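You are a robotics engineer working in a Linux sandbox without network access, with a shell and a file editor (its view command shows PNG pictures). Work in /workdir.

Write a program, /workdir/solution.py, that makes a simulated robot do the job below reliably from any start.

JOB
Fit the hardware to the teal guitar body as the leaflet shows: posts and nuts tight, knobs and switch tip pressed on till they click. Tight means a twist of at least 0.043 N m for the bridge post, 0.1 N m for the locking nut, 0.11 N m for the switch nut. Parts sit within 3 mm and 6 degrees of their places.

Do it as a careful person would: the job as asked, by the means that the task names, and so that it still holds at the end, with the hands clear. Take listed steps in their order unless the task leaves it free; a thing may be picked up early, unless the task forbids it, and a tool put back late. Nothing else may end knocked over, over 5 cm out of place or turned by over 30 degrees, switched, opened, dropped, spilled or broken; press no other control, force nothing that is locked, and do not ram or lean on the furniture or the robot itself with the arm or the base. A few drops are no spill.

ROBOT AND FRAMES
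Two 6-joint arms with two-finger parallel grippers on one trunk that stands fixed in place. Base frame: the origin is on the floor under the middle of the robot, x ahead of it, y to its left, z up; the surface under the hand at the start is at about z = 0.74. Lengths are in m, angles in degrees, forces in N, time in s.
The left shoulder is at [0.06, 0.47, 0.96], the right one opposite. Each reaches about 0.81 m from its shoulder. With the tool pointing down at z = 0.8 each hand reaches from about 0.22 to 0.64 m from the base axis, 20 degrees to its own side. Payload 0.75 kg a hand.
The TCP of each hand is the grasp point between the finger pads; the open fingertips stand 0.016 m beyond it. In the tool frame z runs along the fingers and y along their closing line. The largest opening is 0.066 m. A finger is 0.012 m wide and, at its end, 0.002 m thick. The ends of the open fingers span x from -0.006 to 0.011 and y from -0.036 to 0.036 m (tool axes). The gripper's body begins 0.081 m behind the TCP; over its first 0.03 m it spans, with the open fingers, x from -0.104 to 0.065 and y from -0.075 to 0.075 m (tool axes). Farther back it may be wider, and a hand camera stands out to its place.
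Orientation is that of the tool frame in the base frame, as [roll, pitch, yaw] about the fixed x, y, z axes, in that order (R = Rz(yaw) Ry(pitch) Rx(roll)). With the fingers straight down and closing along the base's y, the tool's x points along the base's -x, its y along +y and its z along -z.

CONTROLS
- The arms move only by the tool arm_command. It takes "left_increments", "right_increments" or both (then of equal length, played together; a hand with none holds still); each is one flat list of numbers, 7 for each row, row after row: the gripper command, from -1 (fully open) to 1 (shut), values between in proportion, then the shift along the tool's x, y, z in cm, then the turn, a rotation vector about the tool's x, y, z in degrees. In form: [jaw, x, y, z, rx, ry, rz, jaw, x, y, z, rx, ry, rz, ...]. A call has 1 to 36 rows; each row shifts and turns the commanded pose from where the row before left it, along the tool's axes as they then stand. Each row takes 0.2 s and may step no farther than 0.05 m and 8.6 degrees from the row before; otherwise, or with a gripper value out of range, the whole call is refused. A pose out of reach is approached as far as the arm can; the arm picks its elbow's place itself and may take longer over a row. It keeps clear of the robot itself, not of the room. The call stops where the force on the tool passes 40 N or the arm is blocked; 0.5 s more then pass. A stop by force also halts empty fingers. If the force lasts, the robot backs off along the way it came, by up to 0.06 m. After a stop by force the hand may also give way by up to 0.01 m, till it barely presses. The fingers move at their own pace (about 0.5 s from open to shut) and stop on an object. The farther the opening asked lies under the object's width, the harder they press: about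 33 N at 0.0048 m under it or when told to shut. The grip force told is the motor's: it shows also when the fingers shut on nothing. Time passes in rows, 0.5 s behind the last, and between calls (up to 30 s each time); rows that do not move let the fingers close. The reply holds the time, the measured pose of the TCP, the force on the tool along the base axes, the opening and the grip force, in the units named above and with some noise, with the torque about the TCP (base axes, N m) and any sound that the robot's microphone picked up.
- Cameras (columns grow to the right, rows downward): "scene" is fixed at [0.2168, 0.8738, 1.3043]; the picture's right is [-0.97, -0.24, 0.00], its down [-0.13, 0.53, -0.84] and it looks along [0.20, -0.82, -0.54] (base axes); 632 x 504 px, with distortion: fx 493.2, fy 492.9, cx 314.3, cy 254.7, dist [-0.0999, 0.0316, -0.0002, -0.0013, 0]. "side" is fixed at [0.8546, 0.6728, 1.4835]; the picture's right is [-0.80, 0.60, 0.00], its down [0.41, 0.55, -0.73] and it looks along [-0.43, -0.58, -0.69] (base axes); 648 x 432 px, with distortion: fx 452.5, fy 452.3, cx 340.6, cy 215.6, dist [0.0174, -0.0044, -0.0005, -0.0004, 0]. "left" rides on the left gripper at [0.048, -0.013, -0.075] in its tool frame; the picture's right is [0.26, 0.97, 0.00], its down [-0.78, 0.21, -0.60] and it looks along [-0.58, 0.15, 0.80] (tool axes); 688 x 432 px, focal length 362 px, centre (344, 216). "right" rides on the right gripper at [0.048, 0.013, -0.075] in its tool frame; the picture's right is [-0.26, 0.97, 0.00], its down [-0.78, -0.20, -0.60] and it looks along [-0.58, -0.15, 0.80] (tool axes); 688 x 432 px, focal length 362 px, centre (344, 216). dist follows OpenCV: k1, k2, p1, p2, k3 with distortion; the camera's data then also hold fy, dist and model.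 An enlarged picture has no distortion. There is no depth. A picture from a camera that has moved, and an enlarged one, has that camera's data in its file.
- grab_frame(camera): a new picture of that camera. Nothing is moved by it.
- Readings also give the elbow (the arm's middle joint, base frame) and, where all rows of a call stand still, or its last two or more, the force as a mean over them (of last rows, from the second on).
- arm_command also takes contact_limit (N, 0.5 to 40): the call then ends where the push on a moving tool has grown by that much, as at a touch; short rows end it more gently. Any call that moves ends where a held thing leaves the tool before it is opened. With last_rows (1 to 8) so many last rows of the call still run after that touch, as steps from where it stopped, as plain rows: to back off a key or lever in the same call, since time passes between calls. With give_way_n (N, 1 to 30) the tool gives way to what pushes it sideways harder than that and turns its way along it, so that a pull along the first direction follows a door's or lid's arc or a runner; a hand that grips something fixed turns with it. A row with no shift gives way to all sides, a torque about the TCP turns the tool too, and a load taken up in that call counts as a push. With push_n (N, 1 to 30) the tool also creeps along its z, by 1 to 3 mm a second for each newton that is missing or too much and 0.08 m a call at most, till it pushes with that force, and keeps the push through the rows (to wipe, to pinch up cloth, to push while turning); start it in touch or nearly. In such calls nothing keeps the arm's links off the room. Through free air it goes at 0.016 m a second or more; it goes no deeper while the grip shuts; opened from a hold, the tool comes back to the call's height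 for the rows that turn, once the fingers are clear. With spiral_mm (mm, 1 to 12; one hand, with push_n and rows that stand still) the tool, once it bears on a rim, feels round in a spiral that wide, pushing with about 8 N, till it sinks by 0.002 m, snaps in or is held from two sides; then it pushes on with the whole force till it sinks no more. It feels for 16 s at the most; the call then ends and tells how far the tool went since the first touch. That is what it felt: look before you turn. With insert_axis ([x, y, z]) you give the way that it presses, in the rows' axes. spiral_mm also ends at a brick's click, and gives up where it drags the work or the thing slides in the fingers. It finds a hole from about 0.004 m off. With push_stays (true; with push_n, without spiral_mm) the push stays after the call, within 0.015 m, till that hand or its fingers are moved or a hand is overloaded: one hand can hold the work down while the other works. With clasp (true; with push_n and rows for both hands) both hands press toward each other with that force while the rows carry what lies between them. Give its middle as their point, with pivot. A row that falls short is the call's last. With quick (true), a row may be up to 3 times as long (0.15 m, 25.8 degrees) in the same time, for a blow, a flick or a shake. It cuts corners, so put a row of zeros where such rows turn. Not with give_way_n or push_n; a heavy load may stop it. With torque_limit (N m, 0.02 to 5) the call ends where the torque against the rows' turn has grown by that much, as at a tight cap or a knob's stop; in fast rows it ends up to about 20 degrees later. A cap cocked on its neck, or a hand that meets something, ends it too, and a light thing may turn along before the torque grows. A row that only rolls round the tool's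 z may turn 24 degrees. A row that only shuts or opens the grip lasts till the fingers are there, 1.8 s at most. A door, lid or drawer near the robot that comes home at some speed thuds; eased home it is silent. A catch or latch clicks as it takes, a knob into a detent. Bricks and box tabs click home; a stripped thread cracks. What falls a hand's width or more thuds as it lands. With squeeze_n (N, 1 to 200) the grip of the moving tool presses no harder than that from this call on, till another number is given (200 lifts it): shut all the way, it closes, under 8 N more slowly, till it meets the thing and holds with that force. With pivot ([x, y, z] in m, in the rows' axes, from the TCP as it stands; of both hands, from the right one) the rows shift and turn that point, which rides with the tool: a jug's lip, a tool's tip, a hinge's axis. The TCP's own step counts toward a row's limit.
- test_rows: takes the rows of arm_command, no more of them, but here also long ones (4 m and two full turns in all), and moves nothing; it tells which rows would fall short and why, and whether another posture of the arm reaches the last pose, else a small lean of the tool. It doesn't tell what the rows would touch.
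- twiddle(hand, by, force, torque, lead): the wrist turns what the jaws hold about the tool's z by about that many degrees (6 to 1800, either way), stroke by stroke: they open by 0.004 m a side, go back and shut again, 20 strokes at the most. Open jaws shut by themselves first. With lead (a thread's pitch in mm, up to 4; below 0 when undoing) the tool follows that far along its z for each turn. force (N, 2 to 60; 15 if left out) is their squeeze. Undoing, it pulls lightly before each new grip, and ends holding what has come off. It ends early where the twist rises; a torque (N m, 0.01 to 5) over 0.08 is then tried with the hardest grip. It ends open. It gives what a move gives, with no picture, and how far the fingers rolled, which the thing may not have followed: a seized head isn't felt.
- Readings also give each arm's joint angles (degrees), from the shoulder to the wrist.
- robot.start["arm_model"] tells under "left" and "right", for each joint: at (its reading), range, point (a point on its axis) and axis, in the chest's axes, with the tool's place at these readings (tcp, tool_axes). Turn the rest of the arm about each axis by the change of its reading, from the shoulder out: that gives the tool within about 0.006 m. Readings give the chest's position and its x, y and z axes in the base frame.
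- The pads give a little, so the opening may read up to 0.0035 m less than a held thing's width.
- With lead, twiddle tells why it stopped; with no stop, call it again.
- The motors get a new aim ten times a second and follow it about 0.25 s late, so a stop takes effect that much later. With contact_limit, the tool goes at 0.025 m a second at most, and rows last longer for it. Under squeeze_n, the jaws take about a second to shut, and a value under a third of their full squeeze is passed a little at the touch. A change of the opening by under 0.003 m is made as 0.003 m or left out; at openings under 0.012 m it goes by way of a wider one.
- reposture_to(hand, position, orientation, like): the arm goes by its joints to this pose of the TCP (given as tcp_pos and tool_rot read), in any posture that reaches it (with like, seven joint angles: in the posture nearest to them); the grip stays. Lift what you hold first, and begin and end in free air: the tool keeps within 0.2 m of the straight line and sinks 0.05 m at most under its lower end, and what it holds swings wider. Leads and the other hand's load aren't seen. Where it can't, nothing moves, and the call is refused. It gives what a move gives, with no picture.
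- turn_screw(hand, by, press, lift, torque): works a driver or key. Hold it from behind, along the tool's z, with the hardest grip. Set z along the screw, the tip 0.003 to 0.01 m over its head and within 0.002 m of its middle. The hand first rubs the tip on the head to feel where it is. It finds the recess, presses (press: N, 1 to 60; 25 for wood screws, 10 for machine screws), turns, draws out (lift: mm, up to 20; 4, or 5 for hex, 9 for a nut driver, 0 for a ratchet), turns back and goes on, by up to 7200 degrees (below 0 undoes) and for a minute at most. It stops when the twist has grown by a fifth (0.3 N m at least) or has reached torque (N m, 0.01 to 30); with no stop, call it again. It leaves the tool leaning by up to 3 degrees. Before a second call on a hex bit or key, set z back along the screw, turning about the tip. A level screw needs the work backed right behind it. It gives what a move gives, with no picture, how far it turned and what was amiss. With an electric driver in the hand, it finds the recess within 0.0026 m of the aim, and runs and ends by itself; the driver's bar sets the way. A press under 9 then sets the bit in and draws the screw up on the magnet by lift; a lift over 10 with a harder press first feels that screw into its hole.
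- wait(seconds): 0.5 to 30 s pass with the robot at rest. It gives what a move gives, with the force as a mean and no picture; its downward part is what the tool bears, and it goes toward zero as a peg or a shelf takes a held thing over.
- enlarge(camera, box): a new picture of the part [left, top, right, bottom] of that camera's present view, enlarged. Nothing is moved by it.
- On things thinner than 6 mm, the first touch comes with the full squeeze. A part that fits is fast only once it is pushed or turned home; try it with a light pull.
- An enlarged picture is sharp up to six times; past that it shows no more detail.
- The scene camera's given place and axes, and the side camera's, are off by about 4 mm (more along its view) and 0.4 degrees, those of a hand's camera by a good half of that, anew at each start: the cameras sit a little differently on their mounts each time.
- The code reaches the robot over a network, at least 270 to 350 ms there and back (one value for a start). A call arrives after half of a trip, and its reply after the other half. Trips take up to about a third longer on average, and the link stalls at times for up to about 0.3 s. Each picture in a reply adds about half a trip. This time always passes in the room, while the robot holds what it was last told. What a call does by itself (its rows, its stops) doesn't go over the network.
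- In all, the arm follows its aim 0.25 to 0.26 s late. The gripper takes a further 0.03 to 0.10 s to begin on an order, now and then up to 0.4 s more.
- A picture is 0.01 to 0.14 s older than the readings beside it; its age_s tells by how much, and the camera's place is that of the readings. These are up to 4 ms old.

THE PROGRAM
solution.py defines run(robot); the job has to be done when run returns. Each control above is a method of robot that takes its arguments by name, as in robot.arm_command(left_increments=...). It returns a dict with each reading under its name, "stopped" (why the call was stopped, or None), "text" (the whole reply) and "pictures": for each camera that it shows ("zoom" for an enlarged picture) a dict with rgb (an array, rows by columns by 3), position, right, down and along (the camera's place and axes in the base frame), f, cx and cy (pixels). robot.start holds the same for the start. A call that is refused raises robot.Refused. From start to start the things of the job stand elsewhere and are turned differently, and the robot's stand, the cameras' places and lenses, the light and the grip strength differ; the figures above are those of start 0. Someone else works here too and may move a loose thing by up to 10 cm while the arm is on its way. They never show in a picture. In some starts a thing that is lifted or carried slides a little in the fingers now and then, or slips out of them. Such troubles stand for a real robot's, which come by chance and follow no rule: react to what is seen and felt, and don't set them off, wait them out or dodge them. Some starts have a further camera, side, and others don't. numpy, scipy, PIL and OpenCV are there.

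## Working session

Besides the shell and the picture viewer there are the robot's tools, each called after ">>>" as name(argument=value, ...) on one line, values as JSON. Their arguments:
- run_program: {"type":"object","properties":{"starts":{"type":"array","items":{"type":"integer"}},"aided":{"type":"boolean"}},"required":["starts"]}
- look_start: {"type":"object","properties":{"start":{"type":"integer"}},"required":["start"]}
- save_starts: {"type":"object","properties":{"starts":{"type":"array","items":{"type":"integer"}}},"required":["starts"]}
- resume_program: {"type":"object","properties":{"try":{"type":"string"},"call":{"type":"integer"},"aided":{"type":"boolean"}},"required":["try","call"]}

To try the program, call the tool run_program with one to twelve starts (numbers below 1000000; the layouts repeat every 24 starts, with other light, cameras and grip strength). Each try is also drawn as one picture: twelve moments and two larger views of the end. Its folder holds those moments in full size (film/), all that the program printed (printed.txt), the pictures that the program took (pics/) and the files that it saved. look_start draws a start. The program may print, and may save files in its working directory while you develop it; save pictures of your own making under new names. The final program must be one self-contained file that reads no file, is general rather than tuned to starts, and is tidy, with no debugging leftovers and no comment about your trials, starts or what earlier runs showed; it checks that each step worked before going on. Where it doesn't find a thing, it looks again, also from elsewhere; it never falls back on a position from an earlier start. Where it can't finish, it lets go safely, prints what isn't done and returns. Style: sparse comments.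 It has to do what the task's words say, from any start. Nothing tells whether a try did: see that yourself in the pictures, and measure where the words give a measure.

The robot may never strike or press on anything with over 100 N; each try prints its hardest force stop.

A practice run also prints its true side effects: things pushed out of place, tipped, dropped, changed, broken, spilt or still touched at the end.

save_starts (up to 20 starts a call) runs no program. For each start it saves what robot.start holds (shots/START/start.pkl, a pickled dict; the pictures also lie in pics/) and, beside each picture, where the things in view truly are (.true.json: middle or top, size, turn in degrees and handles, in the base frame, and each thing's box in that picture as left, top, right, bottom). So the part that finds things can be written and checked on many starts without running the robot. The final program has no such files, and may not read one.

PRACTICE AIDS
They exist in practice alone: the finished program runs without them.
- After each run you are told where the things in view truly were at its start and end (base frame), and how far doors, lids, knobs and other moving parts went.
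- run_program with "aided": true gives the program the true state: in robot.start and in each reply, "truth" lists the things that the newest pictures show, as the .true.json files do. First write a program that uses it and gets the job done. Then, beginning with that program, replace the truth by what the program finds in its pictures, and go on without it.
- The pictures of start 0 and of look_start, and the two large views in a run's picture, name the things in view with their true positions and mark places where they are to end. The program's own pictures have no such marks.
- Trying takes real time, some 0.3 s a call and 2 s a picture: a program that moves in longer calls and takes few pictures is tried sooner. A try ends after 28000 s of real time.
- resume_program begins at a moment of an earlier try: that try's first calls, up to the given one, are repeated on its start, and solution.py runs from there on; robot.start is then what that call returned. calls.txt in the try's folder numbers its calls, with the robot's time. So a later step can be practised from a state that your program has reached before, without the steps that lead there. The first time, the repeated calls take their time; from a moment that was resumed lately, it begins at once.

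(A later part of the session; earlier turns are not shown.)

```bash
cd /workdir; cat src/p5_world.py src/p6_motion.py
```

```text
# ---------------------------------------------------------------- plan views

class Chart:
    """A grid on a level over the bench; rows run along x and columns along y."""

    def __init__(self, z, cell, low=(0.1, -0.9), high=(0.9, 0.752)):
        self.z, self.cell, self.low = z, cell, np.array(low)
        self.shape = tuple(np.round((np.array(high) - low) / cell).astype(int))

    def point(self, index):
        xy = self.low + np.asarray(index) * self.cell
        return np.concatenate([xy, np.full_like(xy[..., :1], self.z)], -1)

    def index(self, X):
        cells = np.round((np.asarray(X)[..., :2] - self.low) / self.cell).astype(int)
        return np.clip(cells[..., 0], 0, self.shape[0] - 1), np.clip(cells[..., 1], 0, self.shape[1] - 1)

    def inside(self, curve, margin=0.):
        corners = [np.stack(self.index(curve)[::-1], 1).astype(np.int32)]
        mask = cv2.fillPoly(np.zeros(self.shape, np.uint8), corners, 1)
        return cv2.polylines(mask, corners, True, int(margin >= 0), 1 + int(2 * abs(margin) / self.cell)) > 0

    def warp(self, picture, image):
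        K = np.array([[picture.f, 0, picture.c[0]], [0, picture.f, picture.c[1]], [0, 0, 1]])
        frame = np.c_[(0, self.cell, 0), (self.cell, 0, 0), self.point((0, 0)) - picture.pose.p]
        return cv2.warpPerspective(image, K @ picture.pose.R.T @ frame, self.shape[::-1], flags=cv2.INTER_LINEAR | cv2.WARP_INVERSE_MAP)

    def steepness(self, picture):
        """For each cell the cosine of the angle that the picture sees it under, or 0."""
        x, y = (self.low[k] + np.arange(self.shape[k], dtype=np.float32) * self.cell - picture.pose.p[k] for k in (0, 1))
        x, y, z = x[:, None], y[None], self.z - picture.pose.p[2]
        ahead = x * picture.pose.axis[0] + y * picture.pose.axis[1] + z * picture.pose.axis[2] > 0
        return np.float32(max(-z, 0) / np.sqrt(x * x + y * y + z * z) * ahead * (self.warp(picture, picture.free() * 255) > 250))

    def gather(self, pictures):
        """Sums up the edges that the pictures show on this level."""
        total, weights = np.zeros((*self.shape, 3), np.float32), np.full(self.shape, 0.01, np.float32)
        for picture in pictures:
            weight = cv2.erode(self.steepness(picture), np.ones((5, 5))) ** 6
            if weight.max() > 0.01:
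                small = picture.shrunk(self.cell / 1.5 / MM)
                tensor = gradients(cv2.GaussianBlur(self.warp(small, small.rgb), (0, 0), 0.5))
                total += tensor * (weight / (tensor[..., 0] + tensor[..., 2] + 30))[..., None]
                weights += weight
        self.tensor = total / weights[..., None]
        return self

    def seek(self, shape, z, count, turns=1):
        """The best level poses for a shape with that many equal turns, from the gathered edges."""
        points, tangents = shape.edges(UP, 2.5 * self.cell)
        reach = int(norm(points, axis=1).max() / self.cell) + 2
        maps = [edge_strength(self.tensor, np.cos(a), np.sin(a)) for a in np.arange(12) * np.pi / 12]
        clutter = cv2.blur(np.mean(maps, 0).astype(np.float32), (9, 9))
        maps = [np.pad(np.float32(m - clutter), reach) for m in maps]
        best, yaws = np.zeros((2, *self.shape), np.float32)
        for yaw in np.arange(0, 2 * np.pi / turns, 1.6 / reach):
            total, R = np.zeros(self.shape, np.float32), about(2, yaw)
            kinds = np.round(-bearing(tangents @ R.T) / 15).astype(int) % 12
            for k, (i, j, _) in zip(kinds, np.round(points @ R.T / self.cell).astype(int) + reach):
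                total += maps[k][i:i + self.shape[0], j:j + self.shape[1]]
            yaws[total > best] = yaw
            best = np.maximum(best, total)
        return [Pose((*self.point(at)[:2], z), about(2, yaws[at])) for at in peaks(best, reach // 3)[:count]]


def peaks(score, radius, least=0.):
    found = np.argwhere((score >= cv2.dilate(score, disc(radius))) & (score > least))
    return sorted(map(tuple, found), key=lambda at: -score[at])


def disc(radius):
    return cv2.getStructuringElement(cv2.MORPH_ELLIPSE, (2 * int(radius) + 1,) * 2)


def best_views(pictures, X, count):
    shown = [p for p in pictures if p.sees(X)]
    return sorted(shown, key=lambda p: norm(p.pose.p - X) + norm((p.pose.p - X)[:2]))[:count]


# ---------------------------------------------------------------- the room

def tint(rgb):
    """Two hue coordinates and the brightness, all logarithmic."""
    logs = np.log(cv2.blur(rgb, (3, 3)) + np.float32(8))
    return cv2.transform(logs, np.array([[1, -1, 0], [0, 1, -1], [0.33, 0.33, 0.33]]))


def bare_masks(pictures, body, mat):
    """For each picture of one camera, the pixels that show the body, the mat or the main colour of a stretch of bench."""
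    chart, table = Chart(0, 4 * MM), body.p[2] - BODY_DEPTH
    x, y, _ = np.moveaxis(chart.point(np.dstack(np.indices(chart.shape))) - body.p, 2, 0)
    outline = body @ (BODY_OUTLINE * MM)
    on_body, on_mat = chart.inside(outline), chart.inside(mat @ (MAT_OUTLINE * MM), 0.008)
    stretches = [(chart.inside(outline, 0.06) & ~chart.inside(outline, 0.03), x < 1, 0.12),
                 ((abs(x) < 0.15) & (abs(y - 0.5) < 0.08), y > 0.37, 0.07), ((abs(x) < 0.2) & (y < -0.78), y < -0.65, 0.15)]
    pixels = np.dstack(np.indices(pictures[0].rgb.shape[:2])[::-1, ::2, ::2])
    views = [(tint(p.rgb)[::2, ::2], p.free()[::2, ::2] > 0, chart.index(p.on_level(pixels, table))) for p in pictures]
    usual = [np.median(np.vstack([c[free & sample[at]] for c, free, at in views] + [[(9, 9, 9)]]), 0) for sample, _, _ in stretches]
    for picture, (colour, free, at) in zip(pictures, views):
        bare = on_body[chart.index(picture.on_level(pixels, body.p[2]))] | on_mat[at]
        for (_, stretch, leeway), c in zip(stretches, usual):
            bare |= stretch[at] & (norm((colour - c)[..., :2], axis=2) < leeway) & (abs(colour[..., 2] - c[2] + 0.25) < 0.65)
        mask = cv2.morphologyEx(cv2.morphologyEx(np.uint8(free & bare) * 255, cv2.MORPH_OPEN, disc(2)), cv2.MORPH_CLOSE, disc(2))
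        yield cv2.resize(mask, picture.rgb.shape[1::-1])


def carve(pictures, body, mat):
    """Heights of whatever stands about: a place is clear from where the bench can be seen through it."""
    table = body.p[2] - BODY_DEPTH
    groups = [[p for p in pictures if p.arm is arm] for arm in dict.fromkeys(p.arm for p in pictures)]
    masks = [pair for group in groups for pair in zip(group, bare_masks(group, body, mat))]
    chart = Chart(0, 4 * MM)
    heights = np.full(chart.shape, 1.1, np.float32)
    for chart.z in table + np.array([220, 190, 160, 135, 115, 100, 85, 70, 55, 40, 28, 16, 0]) * MM:
        votes = sum((chart.warp(p, mask) > 200) * (chart.steepness(p) > 0.35) for p, mask in masks)
        heights[votes >= 2] = chart.z
    bare = cv2.morphologyEx(np.uint8(heights < table + MM), cv2.MORPH_OPEN, disc(4))
    rows = bare.argmax(0)[bare.any(0)]
    front = int(np.percentile(rows, 30))
    heights[:front + 3] = table
    return cv2.morphologyEx(heights, cv2.MORPH_OPEN, disc(2)), chart.point((front, 0))[0]


class World:
    """What stands on the bench, as maps of heights: floor is what things can lie on, known adds the fixtures, ground the clutter."""

    def __init__(self, bot, body, mat, pictures):
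        self.bot, self.chart, self.parts, self.vain_grasps, self.stand, self.body_checked = bot, Chart(0, MM), [], [], None, False
        self.hull, self.front = carve(pictures, body, mat)
        self.build(body, mat)

    def support(self, X):
        return max(float(self.floor[self.chart.index(X)]), self.table)

    def clear_away(self, shape, pose):
        """Takes a thing that is known by its shape out of the unknown obstacles."""
        self.hull[Chart(0, 4 * MM).inside(footprint(shape, pose), 0.014)] = 0

    def stamp(self, heights, points):
        np.maximum.at(heights, self.chart.index(points), np.float32(points[:, 2]))

    def build(self, body, mat):
        self.body, self.mat, self.table = body, mat, body.p[2] - BODY_DEPTH
        chart, outline = self.chart, body @ (BODY_OUTLINE * MM)
        self.floor = np.full(chart.shape, self.table, np.float32)
        self.floor[:chart.index((self.front + 0.01, 0))[0]] -= 0.1
        self.floor[:, chart.index(mat @ (0, 0.145, 0))[1]:] -= 2 * MM
        self.floor[chart.inside(outline, 0.014)] = self.table + 7 * MM
        self.floor[chart.inside(mat @ (MAT_OUTLINE * MM))] = mat.p[2]
        for shape, at in MAT_STANDS:
            self.floor[chart.inside(mat @ ((shape.curves[0] + at) * MM))] = mat.p[2] + 8 * MM
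        self.floor[chart.inside(outline)] = body.p[2]
        for hollow in HOLLOWS:
            self.floor[chart.inside(body @ (hollow * MM))] = body.p[2] + hollow[0, 2] * MM
        self.known = np.maximum(self.floor, np.float32(self.table))
        for pose, things in ((body, BODY_SOLIDS), (mat, MAT_SOLIDS)):
            for shape, at in things:
                self.stamp(self.known, pose @ (shape.cloud + np.array(at) * MM))
        for shape in STAND if self.stand else ():
            self.stamp(self.known, self.stand @ shape.cloud)
        clutter = cv2.resize(self.hull, chart.shape[::-1], interpolation=cv2.INTER_NEAREST)
        clutter[chart.inside(outline, 0.015) | chart.inside(mat @ (MAT_OUTLINE * MM))] = 0
        self.ground = np.maximum(clutter, self.known)
        self.ground[:chart.index((0.19, 0))[0]] = self.table + 0.03
        for arm in self.bot.arms:
            self.ground[chart.inside(circle(*arm.shoulder, 0.11))] = arm.shoulder[2] + 0.04

    def with_parts(self, heights, without=None):
        heights = heights.copy()
        for part in self.parts:
            if part is not without and part.pose is not None:
                self.stamp(heights, part.pose @ part.kind.shape.cloud)
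        return heights

    def obstacles(self, without=None):
        return Obstacles(self.chart, self.with_parts(self.ground, without))

    def admits(self, shape, pose):
        """Whether a thing could lie so: neither inside something known nor in the air."""
        X, heights = pose @ shape.cloud, self.with_parts(self.known)
        at = self.chart.index(X)
        sunk, afloat = X[:, 2] < heights[at] - 2 * MM, X[:, 2] > cv2.dilate(heights, disc(3))[at] + 7 * MM
        return sunk.mean() < 0.45 and not afloat.all()


def footprint(shape, pose):
    return cv2.convexHull(np.float32(pose @ shape.corners)[:, :2].copy())[:, 0]


class Obstacles:
    def __init__(self, chart, heights):
        self.chart = chart
        self.close, self.near = cv2.dilate(heights, disc(1)), cv2.dilate(heights, disc(3))
        self.wide = cv2.dilate(heights, np.ones((15, 15), np.uint8))
        self.far = cv2.dilate(heights, np.ones((45, 45), np.uint8))

    def gap(self, heights, poses, points):
        """For each pose, the least height of these points over a map."""
        X = np.float32(points) @ np.float32(flip(poses.R)) + np.float32(poses.p)[:, None]
        return (X[..., 2] - heights[self.chart.index(X)]).min(1)

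    def hand_gap(self, poses, opening, load=()):
        """The least height of the whole hand and its load over things, with a wide berth."""
        points = np.vstack([HAND, *both_fingers(FINGER, opening), *load])
        return self.gap(self.far, poses, points)

    def berth(self, path, points):
        """By how much points that ride along a path keep clearer than they must: at first as at its ends, then widely."""
        X = points @ flip(path.R) + path.p[:, None]
        gaps, wide_gaps = (X[..., 2] - heights[self.chart.index(X)] for heights in (self.wide, self.far))
        gone = norm((X - X[[0, -1], None])[..., :2], axis=-1)
        needed = np.minimum(np.where(gone < 0.03, gaps[[0, -1], None] + 0.3 * gone, 1).min(0), 8 * MM)
        return min((gaps - needed).min() + 2 * MM, (wide_gaps - 0.023)[gone.min(0) > 0.07].min(initial=1) / 30)

    def hides(self, X, eye):
        along = X[..., None, :] + unit(eye - X)[..., None, :] * np.array([0.022, 0.035, 0.05, 0.07, 0.1])[:, None]
        return (along[..., 2] < self.near[self.chart.index(along)]).any(-1)


# ---------------------------------------------------------------- getting about

PARK = rad([5, -10, 95, 0, 85, 0])


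def lifted(arm, q, height):
    return q - np.eye(6)[1] * height / norm((arm.tool(q).p - arm.shoulder)[:2])


def drawn_in(q):
    return np.r_[q[0], PARK[1:5], q[5]]


def travel(arm, goal, obstacles, opening=None):
    """Goes to joint angles by the lowest way that keeps a wide berth, setting the jaws meanwhile."""
    for other in arm.bot.arms:
        if other is not arm and abs(other.q - PARK).max() > 0.1 and goal is not PARK:
            travel(other, PARK, obstacles)
    tips = np.vstack([*both_fingers(FINGER[:8], max(arm.opening, opening or 0)), *arm.load()])
    points = np.vstack([HAND, *both_fingers(FINGER, max(arm.opening, opening or 0)), *arm.load()])
    ends = list(zip((arm.q, goal), obstacles.gap(obstacles.far, arm.tool(np.array([arm.q, goal])), tips)))
    ways = [[lifted(arm, q, np.clip(h - gap, 0, 0.25)) for q, gap in ends] for h in (0.03, 0.045, 0.06, 0.08, 0.11, 0.15, 0.2)]
    ways += [[a, drawn_in(a), drawn_in(b), b] for a, b in ([arm.q, goal], ways[2], ways[4], ways[6])]
    best, best_gap = ways[-1], -1
    for way in [[]] + ways:
        stops = np.array([arm.q, *way, goal])
        qs = np.vstack([np.linspace(a, b, 2 + int(deg(abs(b - a).max()) / 1.3)) for a, b in zip(stops, stops[1:])])
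        gap = obstacles.berth(arm.tool(qs), points) - (arm.room(stops[1:]).min() < -8)
        if gap > best_gap:
            best, best_gap = way, gap
        if gap > 0:
            break
    arm.bias = 0 * arm.bias
    stops = [q for q, before in zip([*best, goal], [arm.q, *best]) if q is goal or abs(q - before).max() > 0.01 for _ in range(2)]
    if opening:
        stops.insert(2 * (len(stops) > 2), opening)
    require(not arm.move(stops)['stopped'] and abs(arm.q - goal).max() < rad(5), 'the arm was stopped on its way')


def approach(arm, pose, obstacles, opening=None):
    """Travels to a pose from which fine work begins."""
    travel(arm, arm.reach(pose), obstacles, opening)
    arm.reset()


def clear_view(arm):
    if not arm.held and arm.opening < WIDE - 3 * MM:
        above = lifted(arm, arm.q, 0.05)
        arm.move([above, WIDE, above], rest=3)


def line(arm, pose, gain=0.6, step=8 * MM):
    here = arm.tool()
    swing = rotvec(pose.R @ here.R.T)
    t = np.linspace(0, 1, 3 + int(max(norm(pose.p - here.p) / step, deg(norm(swing)) / 6)))[1:, None]
    qs = arm.reach(Pose(here.p + (pose.p - here.p) * t, turn(swing * t) @ here.R))
    require(not arm.move(qs, gain)['stopped'], 'the arm was stopped')


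def in_view(arm, tools, X, margin):
    """Whether the hand camera shows the points X with a margin of so many pixels, from each of the tool's poses."""
    frame = Picture(np.zeros((432, 688, 3), np.uint8), 362, (344, 216), Pose())
    frame.fingers = arm.masks()
    cameras = (tools @ arm.eye()).inv
    room = cv2.distanceTransform(frame.free(), cv2.DIST_L2, 3)
    local = X @ flip(cameras.R) + cameras.p[:, None]
    u, v = np.moveaxis(np.clip(frame.project(local), 0, (687, 431)).astype(int), 2, 0)
    return room[v, u] * local[..., 2] / 362 > margin


def viewpoints(arm, targets, distances, obstacles, rng):
    """Joint angles from which the hand camera looks at one of the targets, drawn at random."""
    n = 2500
    R = hand_axes(rng.uniform(-180, 180, n), rng.uniform(-35, 45, n), rng.uniform(-25, 25, n))
    spot = arm.eye() @ (unit(rng.uniform((-0.2, -0.4, 1), (0.2, 0, 1), (n, 3))) * rng.uniform(*distances, (n, 1)))
    poses = Pose(targets[rng.integers(len(targets), size=n)] - apply(R, spot), R)
    qs = arm.solve(poses)
    qs = qs[(arm.room(qs) > 8) & (abs(qs[:, 3]) < rad(75)) & (qs[:, 4] > rad(25))][:500]
    return qs[obstacles.hand_gap(arm.tool(qs), arm.opening) > 0.02]


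def visit(arm, targets, half, views, distances, obstacles, most=99, stops=99):
    """Shows each target to the hand camera from several sides; at each stop yields those to be looked at."""
    clear_view(arm)
    targets = np.array(targets)
    qs = viewpoints(arm, targets, distances, obstacles, np.random.default_rng(arm.bot.calls))
    eye = (arm.tool(qs) @ arm.eye()).p[:, None]
    rays, far = unit(eye - targets), norm(eye - targets, axis=2)
    worth = in_view(arm, arm.tool(qs), targets, 0.7 * np.array(half)) & ~obstacles.hides(targets, eye)
    worth = worth * np.clip(5 * (rays[..., 2] - 0.6), 0, 1) * np.clip(8 - 5 * far / distances[1], 0, 1)
    count, plan = np.zeros(len(targets)), []
    while len(qs) and len(plan) < stops:
        gain = worth * (count < views) * (worth > 0.4)
        variety = np.min([np.minimum(deg(abs(qs - qs[i])[:, 3:].max(1)) / 90, 1) for i, _ in plan] + [np.ones(len(qs))], 0)
        i = (np.sort(gain)[:, -most:].sum(1) * (0.3 + variety)).argmax()
        chosen = [k for k in np.argsort(count - gain[i]) if gain[i, k]][:most]
        if not chosen:
            break
        plan.append((i, chosen))
        count[chosen] += 1
        worth[:, chosen] *= np.minimum(angle_between(rays[:, chosen], rays[i, chosen]) / 40, 1)
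    while plan:
        i, chosen = plan.pop(np.argmin([abs(qs[i] - arm.q).max() for i, _ in plan]))
        travel(arm, qs[i], obstacles)
        yield chosen


def close_ups(world, targets, half):
    """Enlarged pictures of each target from three sides, taken by the nearer arm."""
    pictures = [[] for _ in targets]
    for arm in world.bot.arms:
        own = [k for k, X in enumerate(targets) if world.bot.nearer(X) is arm]
        for chosen in visit(arm, [targets[k] for k in own], half, 3, (0.16, 0.24), world.obstacles()) if own else ():
            for k in chosen:
                pictures[own[k]].append(arm.look(targets[own[k]], half))
    return pictures


def sweep(arm):
    """Wide pictures of the bench on the arm's side, with the wrist turned many ways."""
    clear_view(arm)
    pictures = []
    for i, y in enumerate(np.arange(0.02, 0.7 if arm.side == 'right' else 0.6, 0.16)):
        for x in (0.29, 0.41, 0.53, 0.67)[::(-1) ** i]:
            target, n = np.array([x, -arm.sign * y, 0.75]), len(pictures)
            twist, roll = ((-45, 12), (0, -15), (45, 0), (20, 18), (-20, -10))[n % 5]
            R = hand_axes(bearing(target - arm.shoulder), np.arange(-20, 50, 5), roll) @ about(2, rad(twist))
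            poses = Pose(target - R @ (arm.eye() @ (unit([0, -0.3, 1]) * (0.26 + 0.04 * ((n + 1) % 3)))), R)
            qs = arm.solve(poses)
            for q in qs[(arm.room(qs) > 11) & (poses.p[:, 2] > 0.88)][:1]:
                arm.move([q], rest=2)
                pictures.append(arm.look())
    arm.move([PARK])
    return pictures
```

```bash
cd /workdir; cat src/p8_plan.py
```

```text
# ---------------------------------------------------------------- parts and holds

SPIN = 15
PITCH = MM
LEANS = np.arange(-180, 180, 7.5)


def pad_margin(X):
    """How far points in the tool's frame lie inside the outline of the finger pads."""
    depth = PAD[2] - X[..., 2]
    return np.minimum(depth, np.minimum(X[..., 0] + 1.8 * MM + 0.355 * depth, 8.3 * MM + 0.19 * depth - X[..., 0]))


class Holds:
    """Poses of the hand on a part, each with the width between the fingers and a cost; slack eases the limits on their use."""

    def __init__(self, *groups, slack=3):
        hands, widths, costs = zip(*groups)
        self.hands = Pose(np.vstack([h.p for h in hands]), np.vstack([h.R for h in hands]))
        self.widths, self.costs = np.hstack(widths), np.hstack(costs)
        self.slack = np.broadcast_to(slack, self.costs.shape)

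    def group(self):
        return self.hands, self.widths, self.costs


def holds_on(rim, band, yaws=(0,), along=(0,), skews=(0,), rolls=(0,), depths=(-2, -0.5, 0.8, 2, 3.2, 4.6, 6.5), floor=-99, extra=0.):
    """Groups of holds on a wall, given by its rim and a band of heights in mm; a number for the rim is a round part's diameter."""
    low, high = np.array(band) * MM
    if np.ndim(rim):
        (rim, tangents), leans, acrosses, breadth = resample(rim * MM, 2 * MM), LEANS[abs(LEANS) < 50], (3.3,), 9
        normals = np.cross(tangents, UP)
    else:
        normals, leans, acrosses, breadth = np.array([(0, 1., 0), (0, -1, 0)]), LEANS, (0.5, 3.3, 6), 1
        rim = normals * rim / 2 * MM
    wall, normals = np.vstack([level(rim, z) for z in np.linspace(low, high, 7)]), np.tile(normals, (7, 1))
    lean, roll, across, depth = np.array(list(itertools.product(leans, rolls, acrosses, depths)), float).T
    for yaw, skew, x in itertools.product(yaws, skews, along):
        R = hand_axes(yaw + skew, lean, roll)
        hands = Pose(heading(yaw) * x * MM + UP * (low + high) / 2 - apply(R, np.c_[across * MM, 0 * lean, PAD[2] - depth * MM]), R)
        X, facing = (wall - hands.p[:, None]) @ R, R[:, :, 1] @ normals.T
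        inside = [np.where(side * facing > 0.5, pad_margin(X), -1) for side in (1, -1)]
        right, left = (np.where(i > 0, side * X[..., 1], -1).max(1) for i, side in zip(inside, (1, -1)))
        hands, width = hands + R[:, :, 1] * (right - left)[:, None] / 2, right + left
        margin = np.minimum(inside[0].max(1), inside[1].max(1))
        cover = np.clip(np.array(inside) / MM, 0, 1).sum((0, 2)) / (14 * breadth) * min((high - low) / (6 * MM), 1.5)
        cost = np.clip(1 - margin / (4 * MM), 0, 1) + 0.4 * np.clip(1 - cover, 0, 1) + abs(across - 3.3) / 25 + depth / 100
        cost += abs(x) / 60 + abs(skew) / 25 + abs(roll) / 12 + extra
        tips = (hands @ PAD)[:, 2] - abs(R[:, 2, 0]) * 5 * MM - abs(R[:, 2, 1]) * (width / 2 + 3 * MM)
        good = (margin > 1.4 * MM) & (width < WIDE - 5.5 * MM) & (tips > floor * MM)
        yield hands[good], width[good], cost[good]


class Kind:
    """A kind of part, held across its width by a band of its height, both in mm."""

    def __init__(self, name, shape, width, band, squeeze=30, rests=(0,), turns=2, reversible=False, along=(0,), others=(), waist=None):
        self.name, self.shape, self.width, self.squeeze, self.rests, self.turns = name, shape, width * MM, squeeze, rests, turns
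        self.round = isinstance(shape, Turned)
        self.spins = Pose(R=about(2, -rad(np.arange(0, 360, SPIN if self.round else 360 / turns))))
        self.middle, self.over = UP * shape.height / 2, Pose(UP * (2 * waist * MM if waist else shape.height), about(int(self.round), np.pi))
        self.sides = [Pose()] + [self.over] * reversible
        self.wall, self.others = (width if self.round else shape.curves[0], band, (0, 180) if turns == 1 else (0,), along), others
        self.holds = Holds(*holds_on(*self.wall))
        self.sure = 0.14 * len(shape.edges(np.array([0.04, 0.1, 0.16]), MM)[0])

    def awkward_holds(self):
        """Holds for a flat part that lies crosswise at the edge of reach, on its side or on its back."""
        depths = np.arange(-4, 9, 1.)
        groups = list(holds_on(*self.wall, np.arange(-48, 49, 8), (-18, -12, -6, 0, 6, 12, 18), depths, -13))
        groups += [group for other in self.others for group in holds_on(depths=depths, **other)]
        for R in about(0, rad([90, 180, 270])):
            low, high = (bound(self.shape.corners @ R.T, 0) / MM for bound in (np.min, np.max))
            rim = oblong(*(low + high) / 2, *(high - low)[:2], 0.5)
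            for hands, widths, costs in holds_on(rim, (max(high[2] - 9, low[2]), high[2]), along=(-12, 0, 12), depths=(1.8, 3.2, 4.6)):
                groups.append((Pose(R=R.T) @ hands, widths, costs))
        return Holds(*groups)


POSTS = Kind('bridge post', POST, 15.8, (8, 12), rests=(56, 90, 125), waist=10)
SPACERS = Kind('spacer', SPACER, 14, (0, 8), 25, (0, 90), reversible=True)
NUTS = Kind('locking nut', NUT, 15.8, (0, 8.8), 40, (0, 90, 180))
KNOBS = Kind('knob', KNOB, 24.8, (0, 10.4), rests=(0, 90, 180))
TIPS = Kind('switch tip', TIP, 9.4, (0, 13), rests=(0, 90, 180))
WASHERS = Kind('switch washer', WASHER, 34, (0, 1.8), 12, reversible=True)
SWITCH_NUTS = Kind('switch nut', SWITCH_NUT, 19, (0, 6), 40, (0, 90), reversible=True)
TAILPIECES = Kind('tailpiece', TAILPIECE, 18, (0, 11), along=(-24, -12, 0, 12, 24),
                  others=[dict(rim=oblong(0, 0, 0, 58, 15, 2), band=(11, 15), yaws=(90,), skews=(-8, 0, 8), floor=11.2, extra=4)])
BRIDGES = Kind('bridge', BRIDGE, 13.7, (0, 9), along=(-20, -10, 0, 10, 20))
PICKUPS = Kind('pickup', PICKUP, 38, (14, 25), along=(-12, 0, 12))
RINGS = Kind('pickup ring', RING, 46, (0, 8), along=(-24, -12, 0, 12, 24),
             others=[dict(rim=oblong(39.9, 0, 0, 9.2, 46, 0.5), band=(0, 8), yaws=(90, 270), along=(-3,), skews=(-9, 0, 9))])
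GUARDS = Kind('finger guard', GUARD, 43, (0, 3), 20, turns=1, along=(-24, -12, 0, 12, 24))


class Part:
    """pose is where it lies, if known; grip is its pose in the tool's frame, and pinch its point between the pads."""

    def __init__(self, kind, pose=None):
        self.kind, self.pose, self.last, self.stopover = kind, pose, None, None
        self.grip, self.pinch, self.width, self.askew, self.across = None, None, kind.width, False, True
        self.fitted, self.just_seen, self.turned, self.moved, self.patience = False, False, None, 0, 0

    def middle(self, pose=None):
        return (pose or self.pose) @ self.kind.middle

    def lose(self):
        self.last, self.pose, self.turned = self.pose, None, None

    def hold(self):
        return Holds((self.grip.inv[None], self.width, 9), slack=6)


class Place:
    """Where a part goes, with marks of (shape, pose) to aim by.

    Above that, in mm, it meets its guide at entry, is free of it at clear, and has to be pressed or screwed from start."""

    def __init__(self, pose, entry=0., marks=(), finish=None, start=0., twist=0., clear=0., cost=0.):
        self.pose, self.marks, self.finish, self.twist, self.cost = pose, marks, finish, twist, cost
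        self.entry, self.start, self.clear = entry * MM, start * MM, max(entry, clear) * MM


def squared(kind, pose):
    """The same pose of a round part, spun so that its y axis is level."""
    if not kind.round:
        return pose
    return Pose(pose.p, about(2, rad(bearing(pose.axis))) @ about(1, rad(angle_between(pose.axis, UP))))


def stances(kind, pose):
    """All poses in which a part looks the same, in the order of a clockwise turn."""
    found = [squared(kind, pose @ side) @ kind.spins for side in kind.sides]
    return Pose(np.vstack([f[:].p for f in found]), np.vstack([f.R for f in found]))


def finger_gap(obstacles, heights, tools, opening, points=FINGERTIP):
    aside = tools.R[..., 1] * np.reshape(opening, (-1, 1)) / 2
    return np.minimum(*[obstacles.gap(heights, tools + side * aside, points * MM * (1, side, 1)) for side in (-1, 1)])


def rate(arm, obstacles, kind, pose, holds, drop=0.3 * MM):
    """For each stance of a part and each hold, a cost that is endless where it can't be done, and the joint angles.

    The fingertips may keep the hand up by drop."""
    tools = stances(kind, pose)[:, None] @ holds.hands
    q, lean, slant = arm.solve(tools), angle_between(tools.axis, -UP), deg(np.arcsin(np.clip(abs(tools.R[..., 2, 1]), 0, 1)))
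    room, cost, slack, drop = arm.room(q), np.full(lean.shape, np.inf), holds.slack, np.broadcast_to(drop, holds.costs.shape)
    excess = np.max([3 - room, 32 - deg(q[..., 2]), lean - 54, slant - 32, deg(abs(q[..., 3])) - 100], 0)
    able = (excess < slack) & (room > -1)
    for i in np.array_split(np.argwhere(able), 1 + able.sum() // 500) if able.any() else ():
        i = tuple(i.T)
        tips = np.minimum(*[finger_gap(obstacles, obstacles.close, tools[i], holds.widths[i[1]] + more) for more in (0, 5 * MM)])
        free = tips > -drop[i[1]]
        if not free.any():
            continue
        i, tips = tuple(k[free] for k in i), tips[free]
        opening = holds.widths[i[1]] + 5 * MM
        hand = np.minimum(obstacles.gap(obstacles.wide, tools[i], HAND), finger_gap(obstacles, obstacles.wide, tools[i], opening, FINGER[8:]))
        hand += slack[i[1]] / 2 * MM - np.minimum(tips, 0)
        snug = finger_gap(obstacles, obstacles.near, tools[i], opening + 2 * MM) < 0.5 * MM
        cost[i] = np.where(hand > 3 * MM, 0.4 * snug + np.clip(1 - tips / (2 * MM), 0, 2) ** 2 + 0.5 * np.clip(1 - hand / 0.012, 0, 1), np.inf)
    strain = np.clip(1.25 - room / 12, 0, 1) + 2.5 * np.clip(1 - (deg(q[..., 2]) - 32) / 25, 0, 1) ** 2 + np.clip(1 - deg(q[..., 4]) / 35, 0, 1)
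    return cost + 0.4 * np.maximum(excess, 0) + 0.5 * strain + 0.4 * (lean / 50) ** 2 + slant / 60 + 0.03 * q[..., 5] ** 2, q


def arcs(cost, q):
    """How many degrees a held round part can be turned clockwise from each stance."""
    cost, q = cost.reshape(-1, 360 // SPIN, cost.shape[-1]), q.reshape(-1, 360 // SPIN, *q.shape[1:])
    link = np.isfinite(cost + np.roll(cost, -1, 1)) & (abs(q - np.roll(q, -1, 1)).max(-1) < rad(35))
    return SPIN * np.cumprod([np.roll(link, -k, 1) for k in range(20)], 0).sum(0).reshape(-1, cost.shape[-1])


def rate_place(arm, obstacles, kind, place, holds):
    """Like rate, with the cost of what has to be done at the place."""
    pose = place.pose + UP * (place.start if place.finish == 'screw' else 0.6 * MM)
    drop = (2 if place.entry and not place.finish else 0.35) + (holds.slack > 3) * (1.2 if place.entry else 8)
    cost, q = rate(arm, obstacles, kind, pose, holds, drop * MM)
    lean = angle_between((stances(kind, place.pose)[:, None] @ holds.hands).axis, -UP)
    if place.finish == 'screw':
        arc = arcs(cost, q)
        cost = np.where(arc >= 75, 0.3 * cost + 100 / np.maximum(arc, 1), np.inf)
    return cost + (lean / (33 if place.finish else 60)) ** 2 * (place.entry > 0) + place.cost


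def free_spots(world, obstacles, shape, pose, spare):
    """Points of the bench and the body with flat room for a shape in this attitude."""
    chart = Chart(0, 4 * MM)
    outline = np.round(footprint(shape, Pose(R=pose.R) + pose.p * (1, 1, 0))[:, ::-1] / chart.cell).astype(np.int32) + 25
    room = cv2.dilate(cv2.fillConvexPoly(np.zeros((51, 51), np.uint8), outline, 1), disc(spare / chart.cell))
    high, low = cv2.dilate(obstacles.near[::4, ::4], room), cv2.erode(world.floor[::4, ::4], room)
    cells = np.argwhere((high - low < MM) & (low > world.table - MM))
    return np.c_[chart.point(cells)[:, :2], low[tuple(cells.T)]]


def stagings(world, obstacles, part, X, tilts, rng):
    """Places where a part can be set down to be taken anew: within easy reach near X, and between the arms."""
    kind, places = part.kind, []
    for tilt in tilts:
        ways = [(yaw, 0.024) for yaw in range(0, 360, 45)] if tilt else [(0, spare) for spare in (0.016, 0.01, 0.004)]
        for yaw, spare in ways if kind.round else [(yaw, 0.008) for yaw in np.arange(0, 360 / kind.turns, 22.5)]:
            pose = lying(kind.shape, tilt, yaw) if kind.round else Pose(R=about(2, rad(yaw)))
            spots = free_spots(world, obstacles, kind.shape, pose, spare)
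            far = np.array([norm((spots - arm.shoulder)[:, :2], axis=1) for arm in world.bot.arms])
            luck = 0.03 * norm(spots[:, :2] - rng.uniform((0.3, -0.3), (0.6, 0.3)), axis=1) / 0.1
            for badness in (abs(far.min(0) - 0.43) + 0.5 * norm(spots - X, axis=1), far.max(0)) if len(spots) else ():
                places.append(Place(pose + spots[(badness + luck).argmin()], cost=0.3 * bool(tilt) + 0.001 / spare))
    return places


def cheapest_way(world, part, here, seat, holds, first, rng):
    """For each arm and hold, at the cost first, the cheapest next place and the cost of all the way from there to the seat."""
    kind, obstacles = part.kind, world.obstacles(part)
    sockets = [Place(pose + UP * 2 * MM, 8, [(SOCKET, pose)]) for pose in (world.mat @ Pose(np.array(at) * MM) for at in SOCKETS)
               if kind is POSTS and all(p is part or p.pose is None or norm((p.middle() - pose.p)[:2]) > 0.02 for p in world.parts)]
    places, puts = [], []
    for hops, tilts in enumerate((None, [t for t in kind.rests if t < 60], [t for t in kind.rests if t == 90])):
        more = stagings(world, obstacles, part, here.p, tilts, rng) + sockets * (hops == 1) if hops else [seat]
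        places += more
        puts += [[rate_place(arm, obstacles, kind, place, holds).min(0) for arm in world.bot.arms] for place in more]
        values = np.r_[0, np.full(len(places) - 1, np.inf)]
        for _ in range(3):
            onward = (np.array(puts) + values[:, None, None]).min(0)
            values[1:] = 1 + (np.array(puts)[1:] + holds.costs + onward).min((1, 2), initial=np.inf)
        totals = np.array(puts) + values[:, None, None] + first
        if totals.min() < 2.2 + 2.3 * hops:
            break
    return np.array(places)[totals.argmin(0)], totals.min(0)


def plan_take(world, part, seat, rng, daring):
    """The best way to take a part up: an arm, the part's stance, the hand's pose on it and the width there.

    An awkward hold serves only to lay the part down better."""
    kind, obstacles, arms = part.kind, world.obstacles(part), world.bot.arms
    for awkward in (False,) if kind.round else (False, True):
        holds = kind.awkward_holds() if awkward else kind.holds
        takes = np.array([rate(arm, obstacles, kind, part.pose, holds, MM)[0][:len(kind.spins.R)] for arm in arms])
        totals = takes.min(1) + holds.costs + daring * rng.random(len(holds.costs))
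        places = np.full(totals.shape, seat)
        if not awkward and np.isfinite(totals).any():
            places, totals = cheapest_way(world, part, part.pose, seat, holds, totals, rng)
        if np.isfinite(totals).any():
            a, g = np.unravel_index(totals.argmin(), totals.shape)
            part.stopover, part.patience = None if places[a, g] is seat else places[a, g], 0 if awkward else 3
            return arms[a], stances(kind, part.pose)[takes[a, :, g].argmin()], holds.hands[g], holds.widths[g]


def plan_place(world, arm, seat, rng):
    """Where the held part is to go next, if this hold is still to be used."""
    part, usual = arm.held, arm.held.kind.holds
    if part.patience <= 0:
        return None
    if np.isfinite(rate_place(arm, world.obstacles(), part.kind, part.stopover or seat, part.hold())).any():
        return part.stopover or seat
    holds = Holds(part.hold().group(), usual.group(), slack=np.r_[part.hold().slack, usual.slack])
    first = np.where(np.outer([other is arm for other in world.bot.arms], np.arange(len(holds.costs)) == 0), 0, np.inf)
    places, totals = cheapest_way(world, part, arm.tool() @ part.grip, seat, holds, first, rng)
    if np.isfinite(totals).any():
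        return places.flat[totals.argmin()]
```

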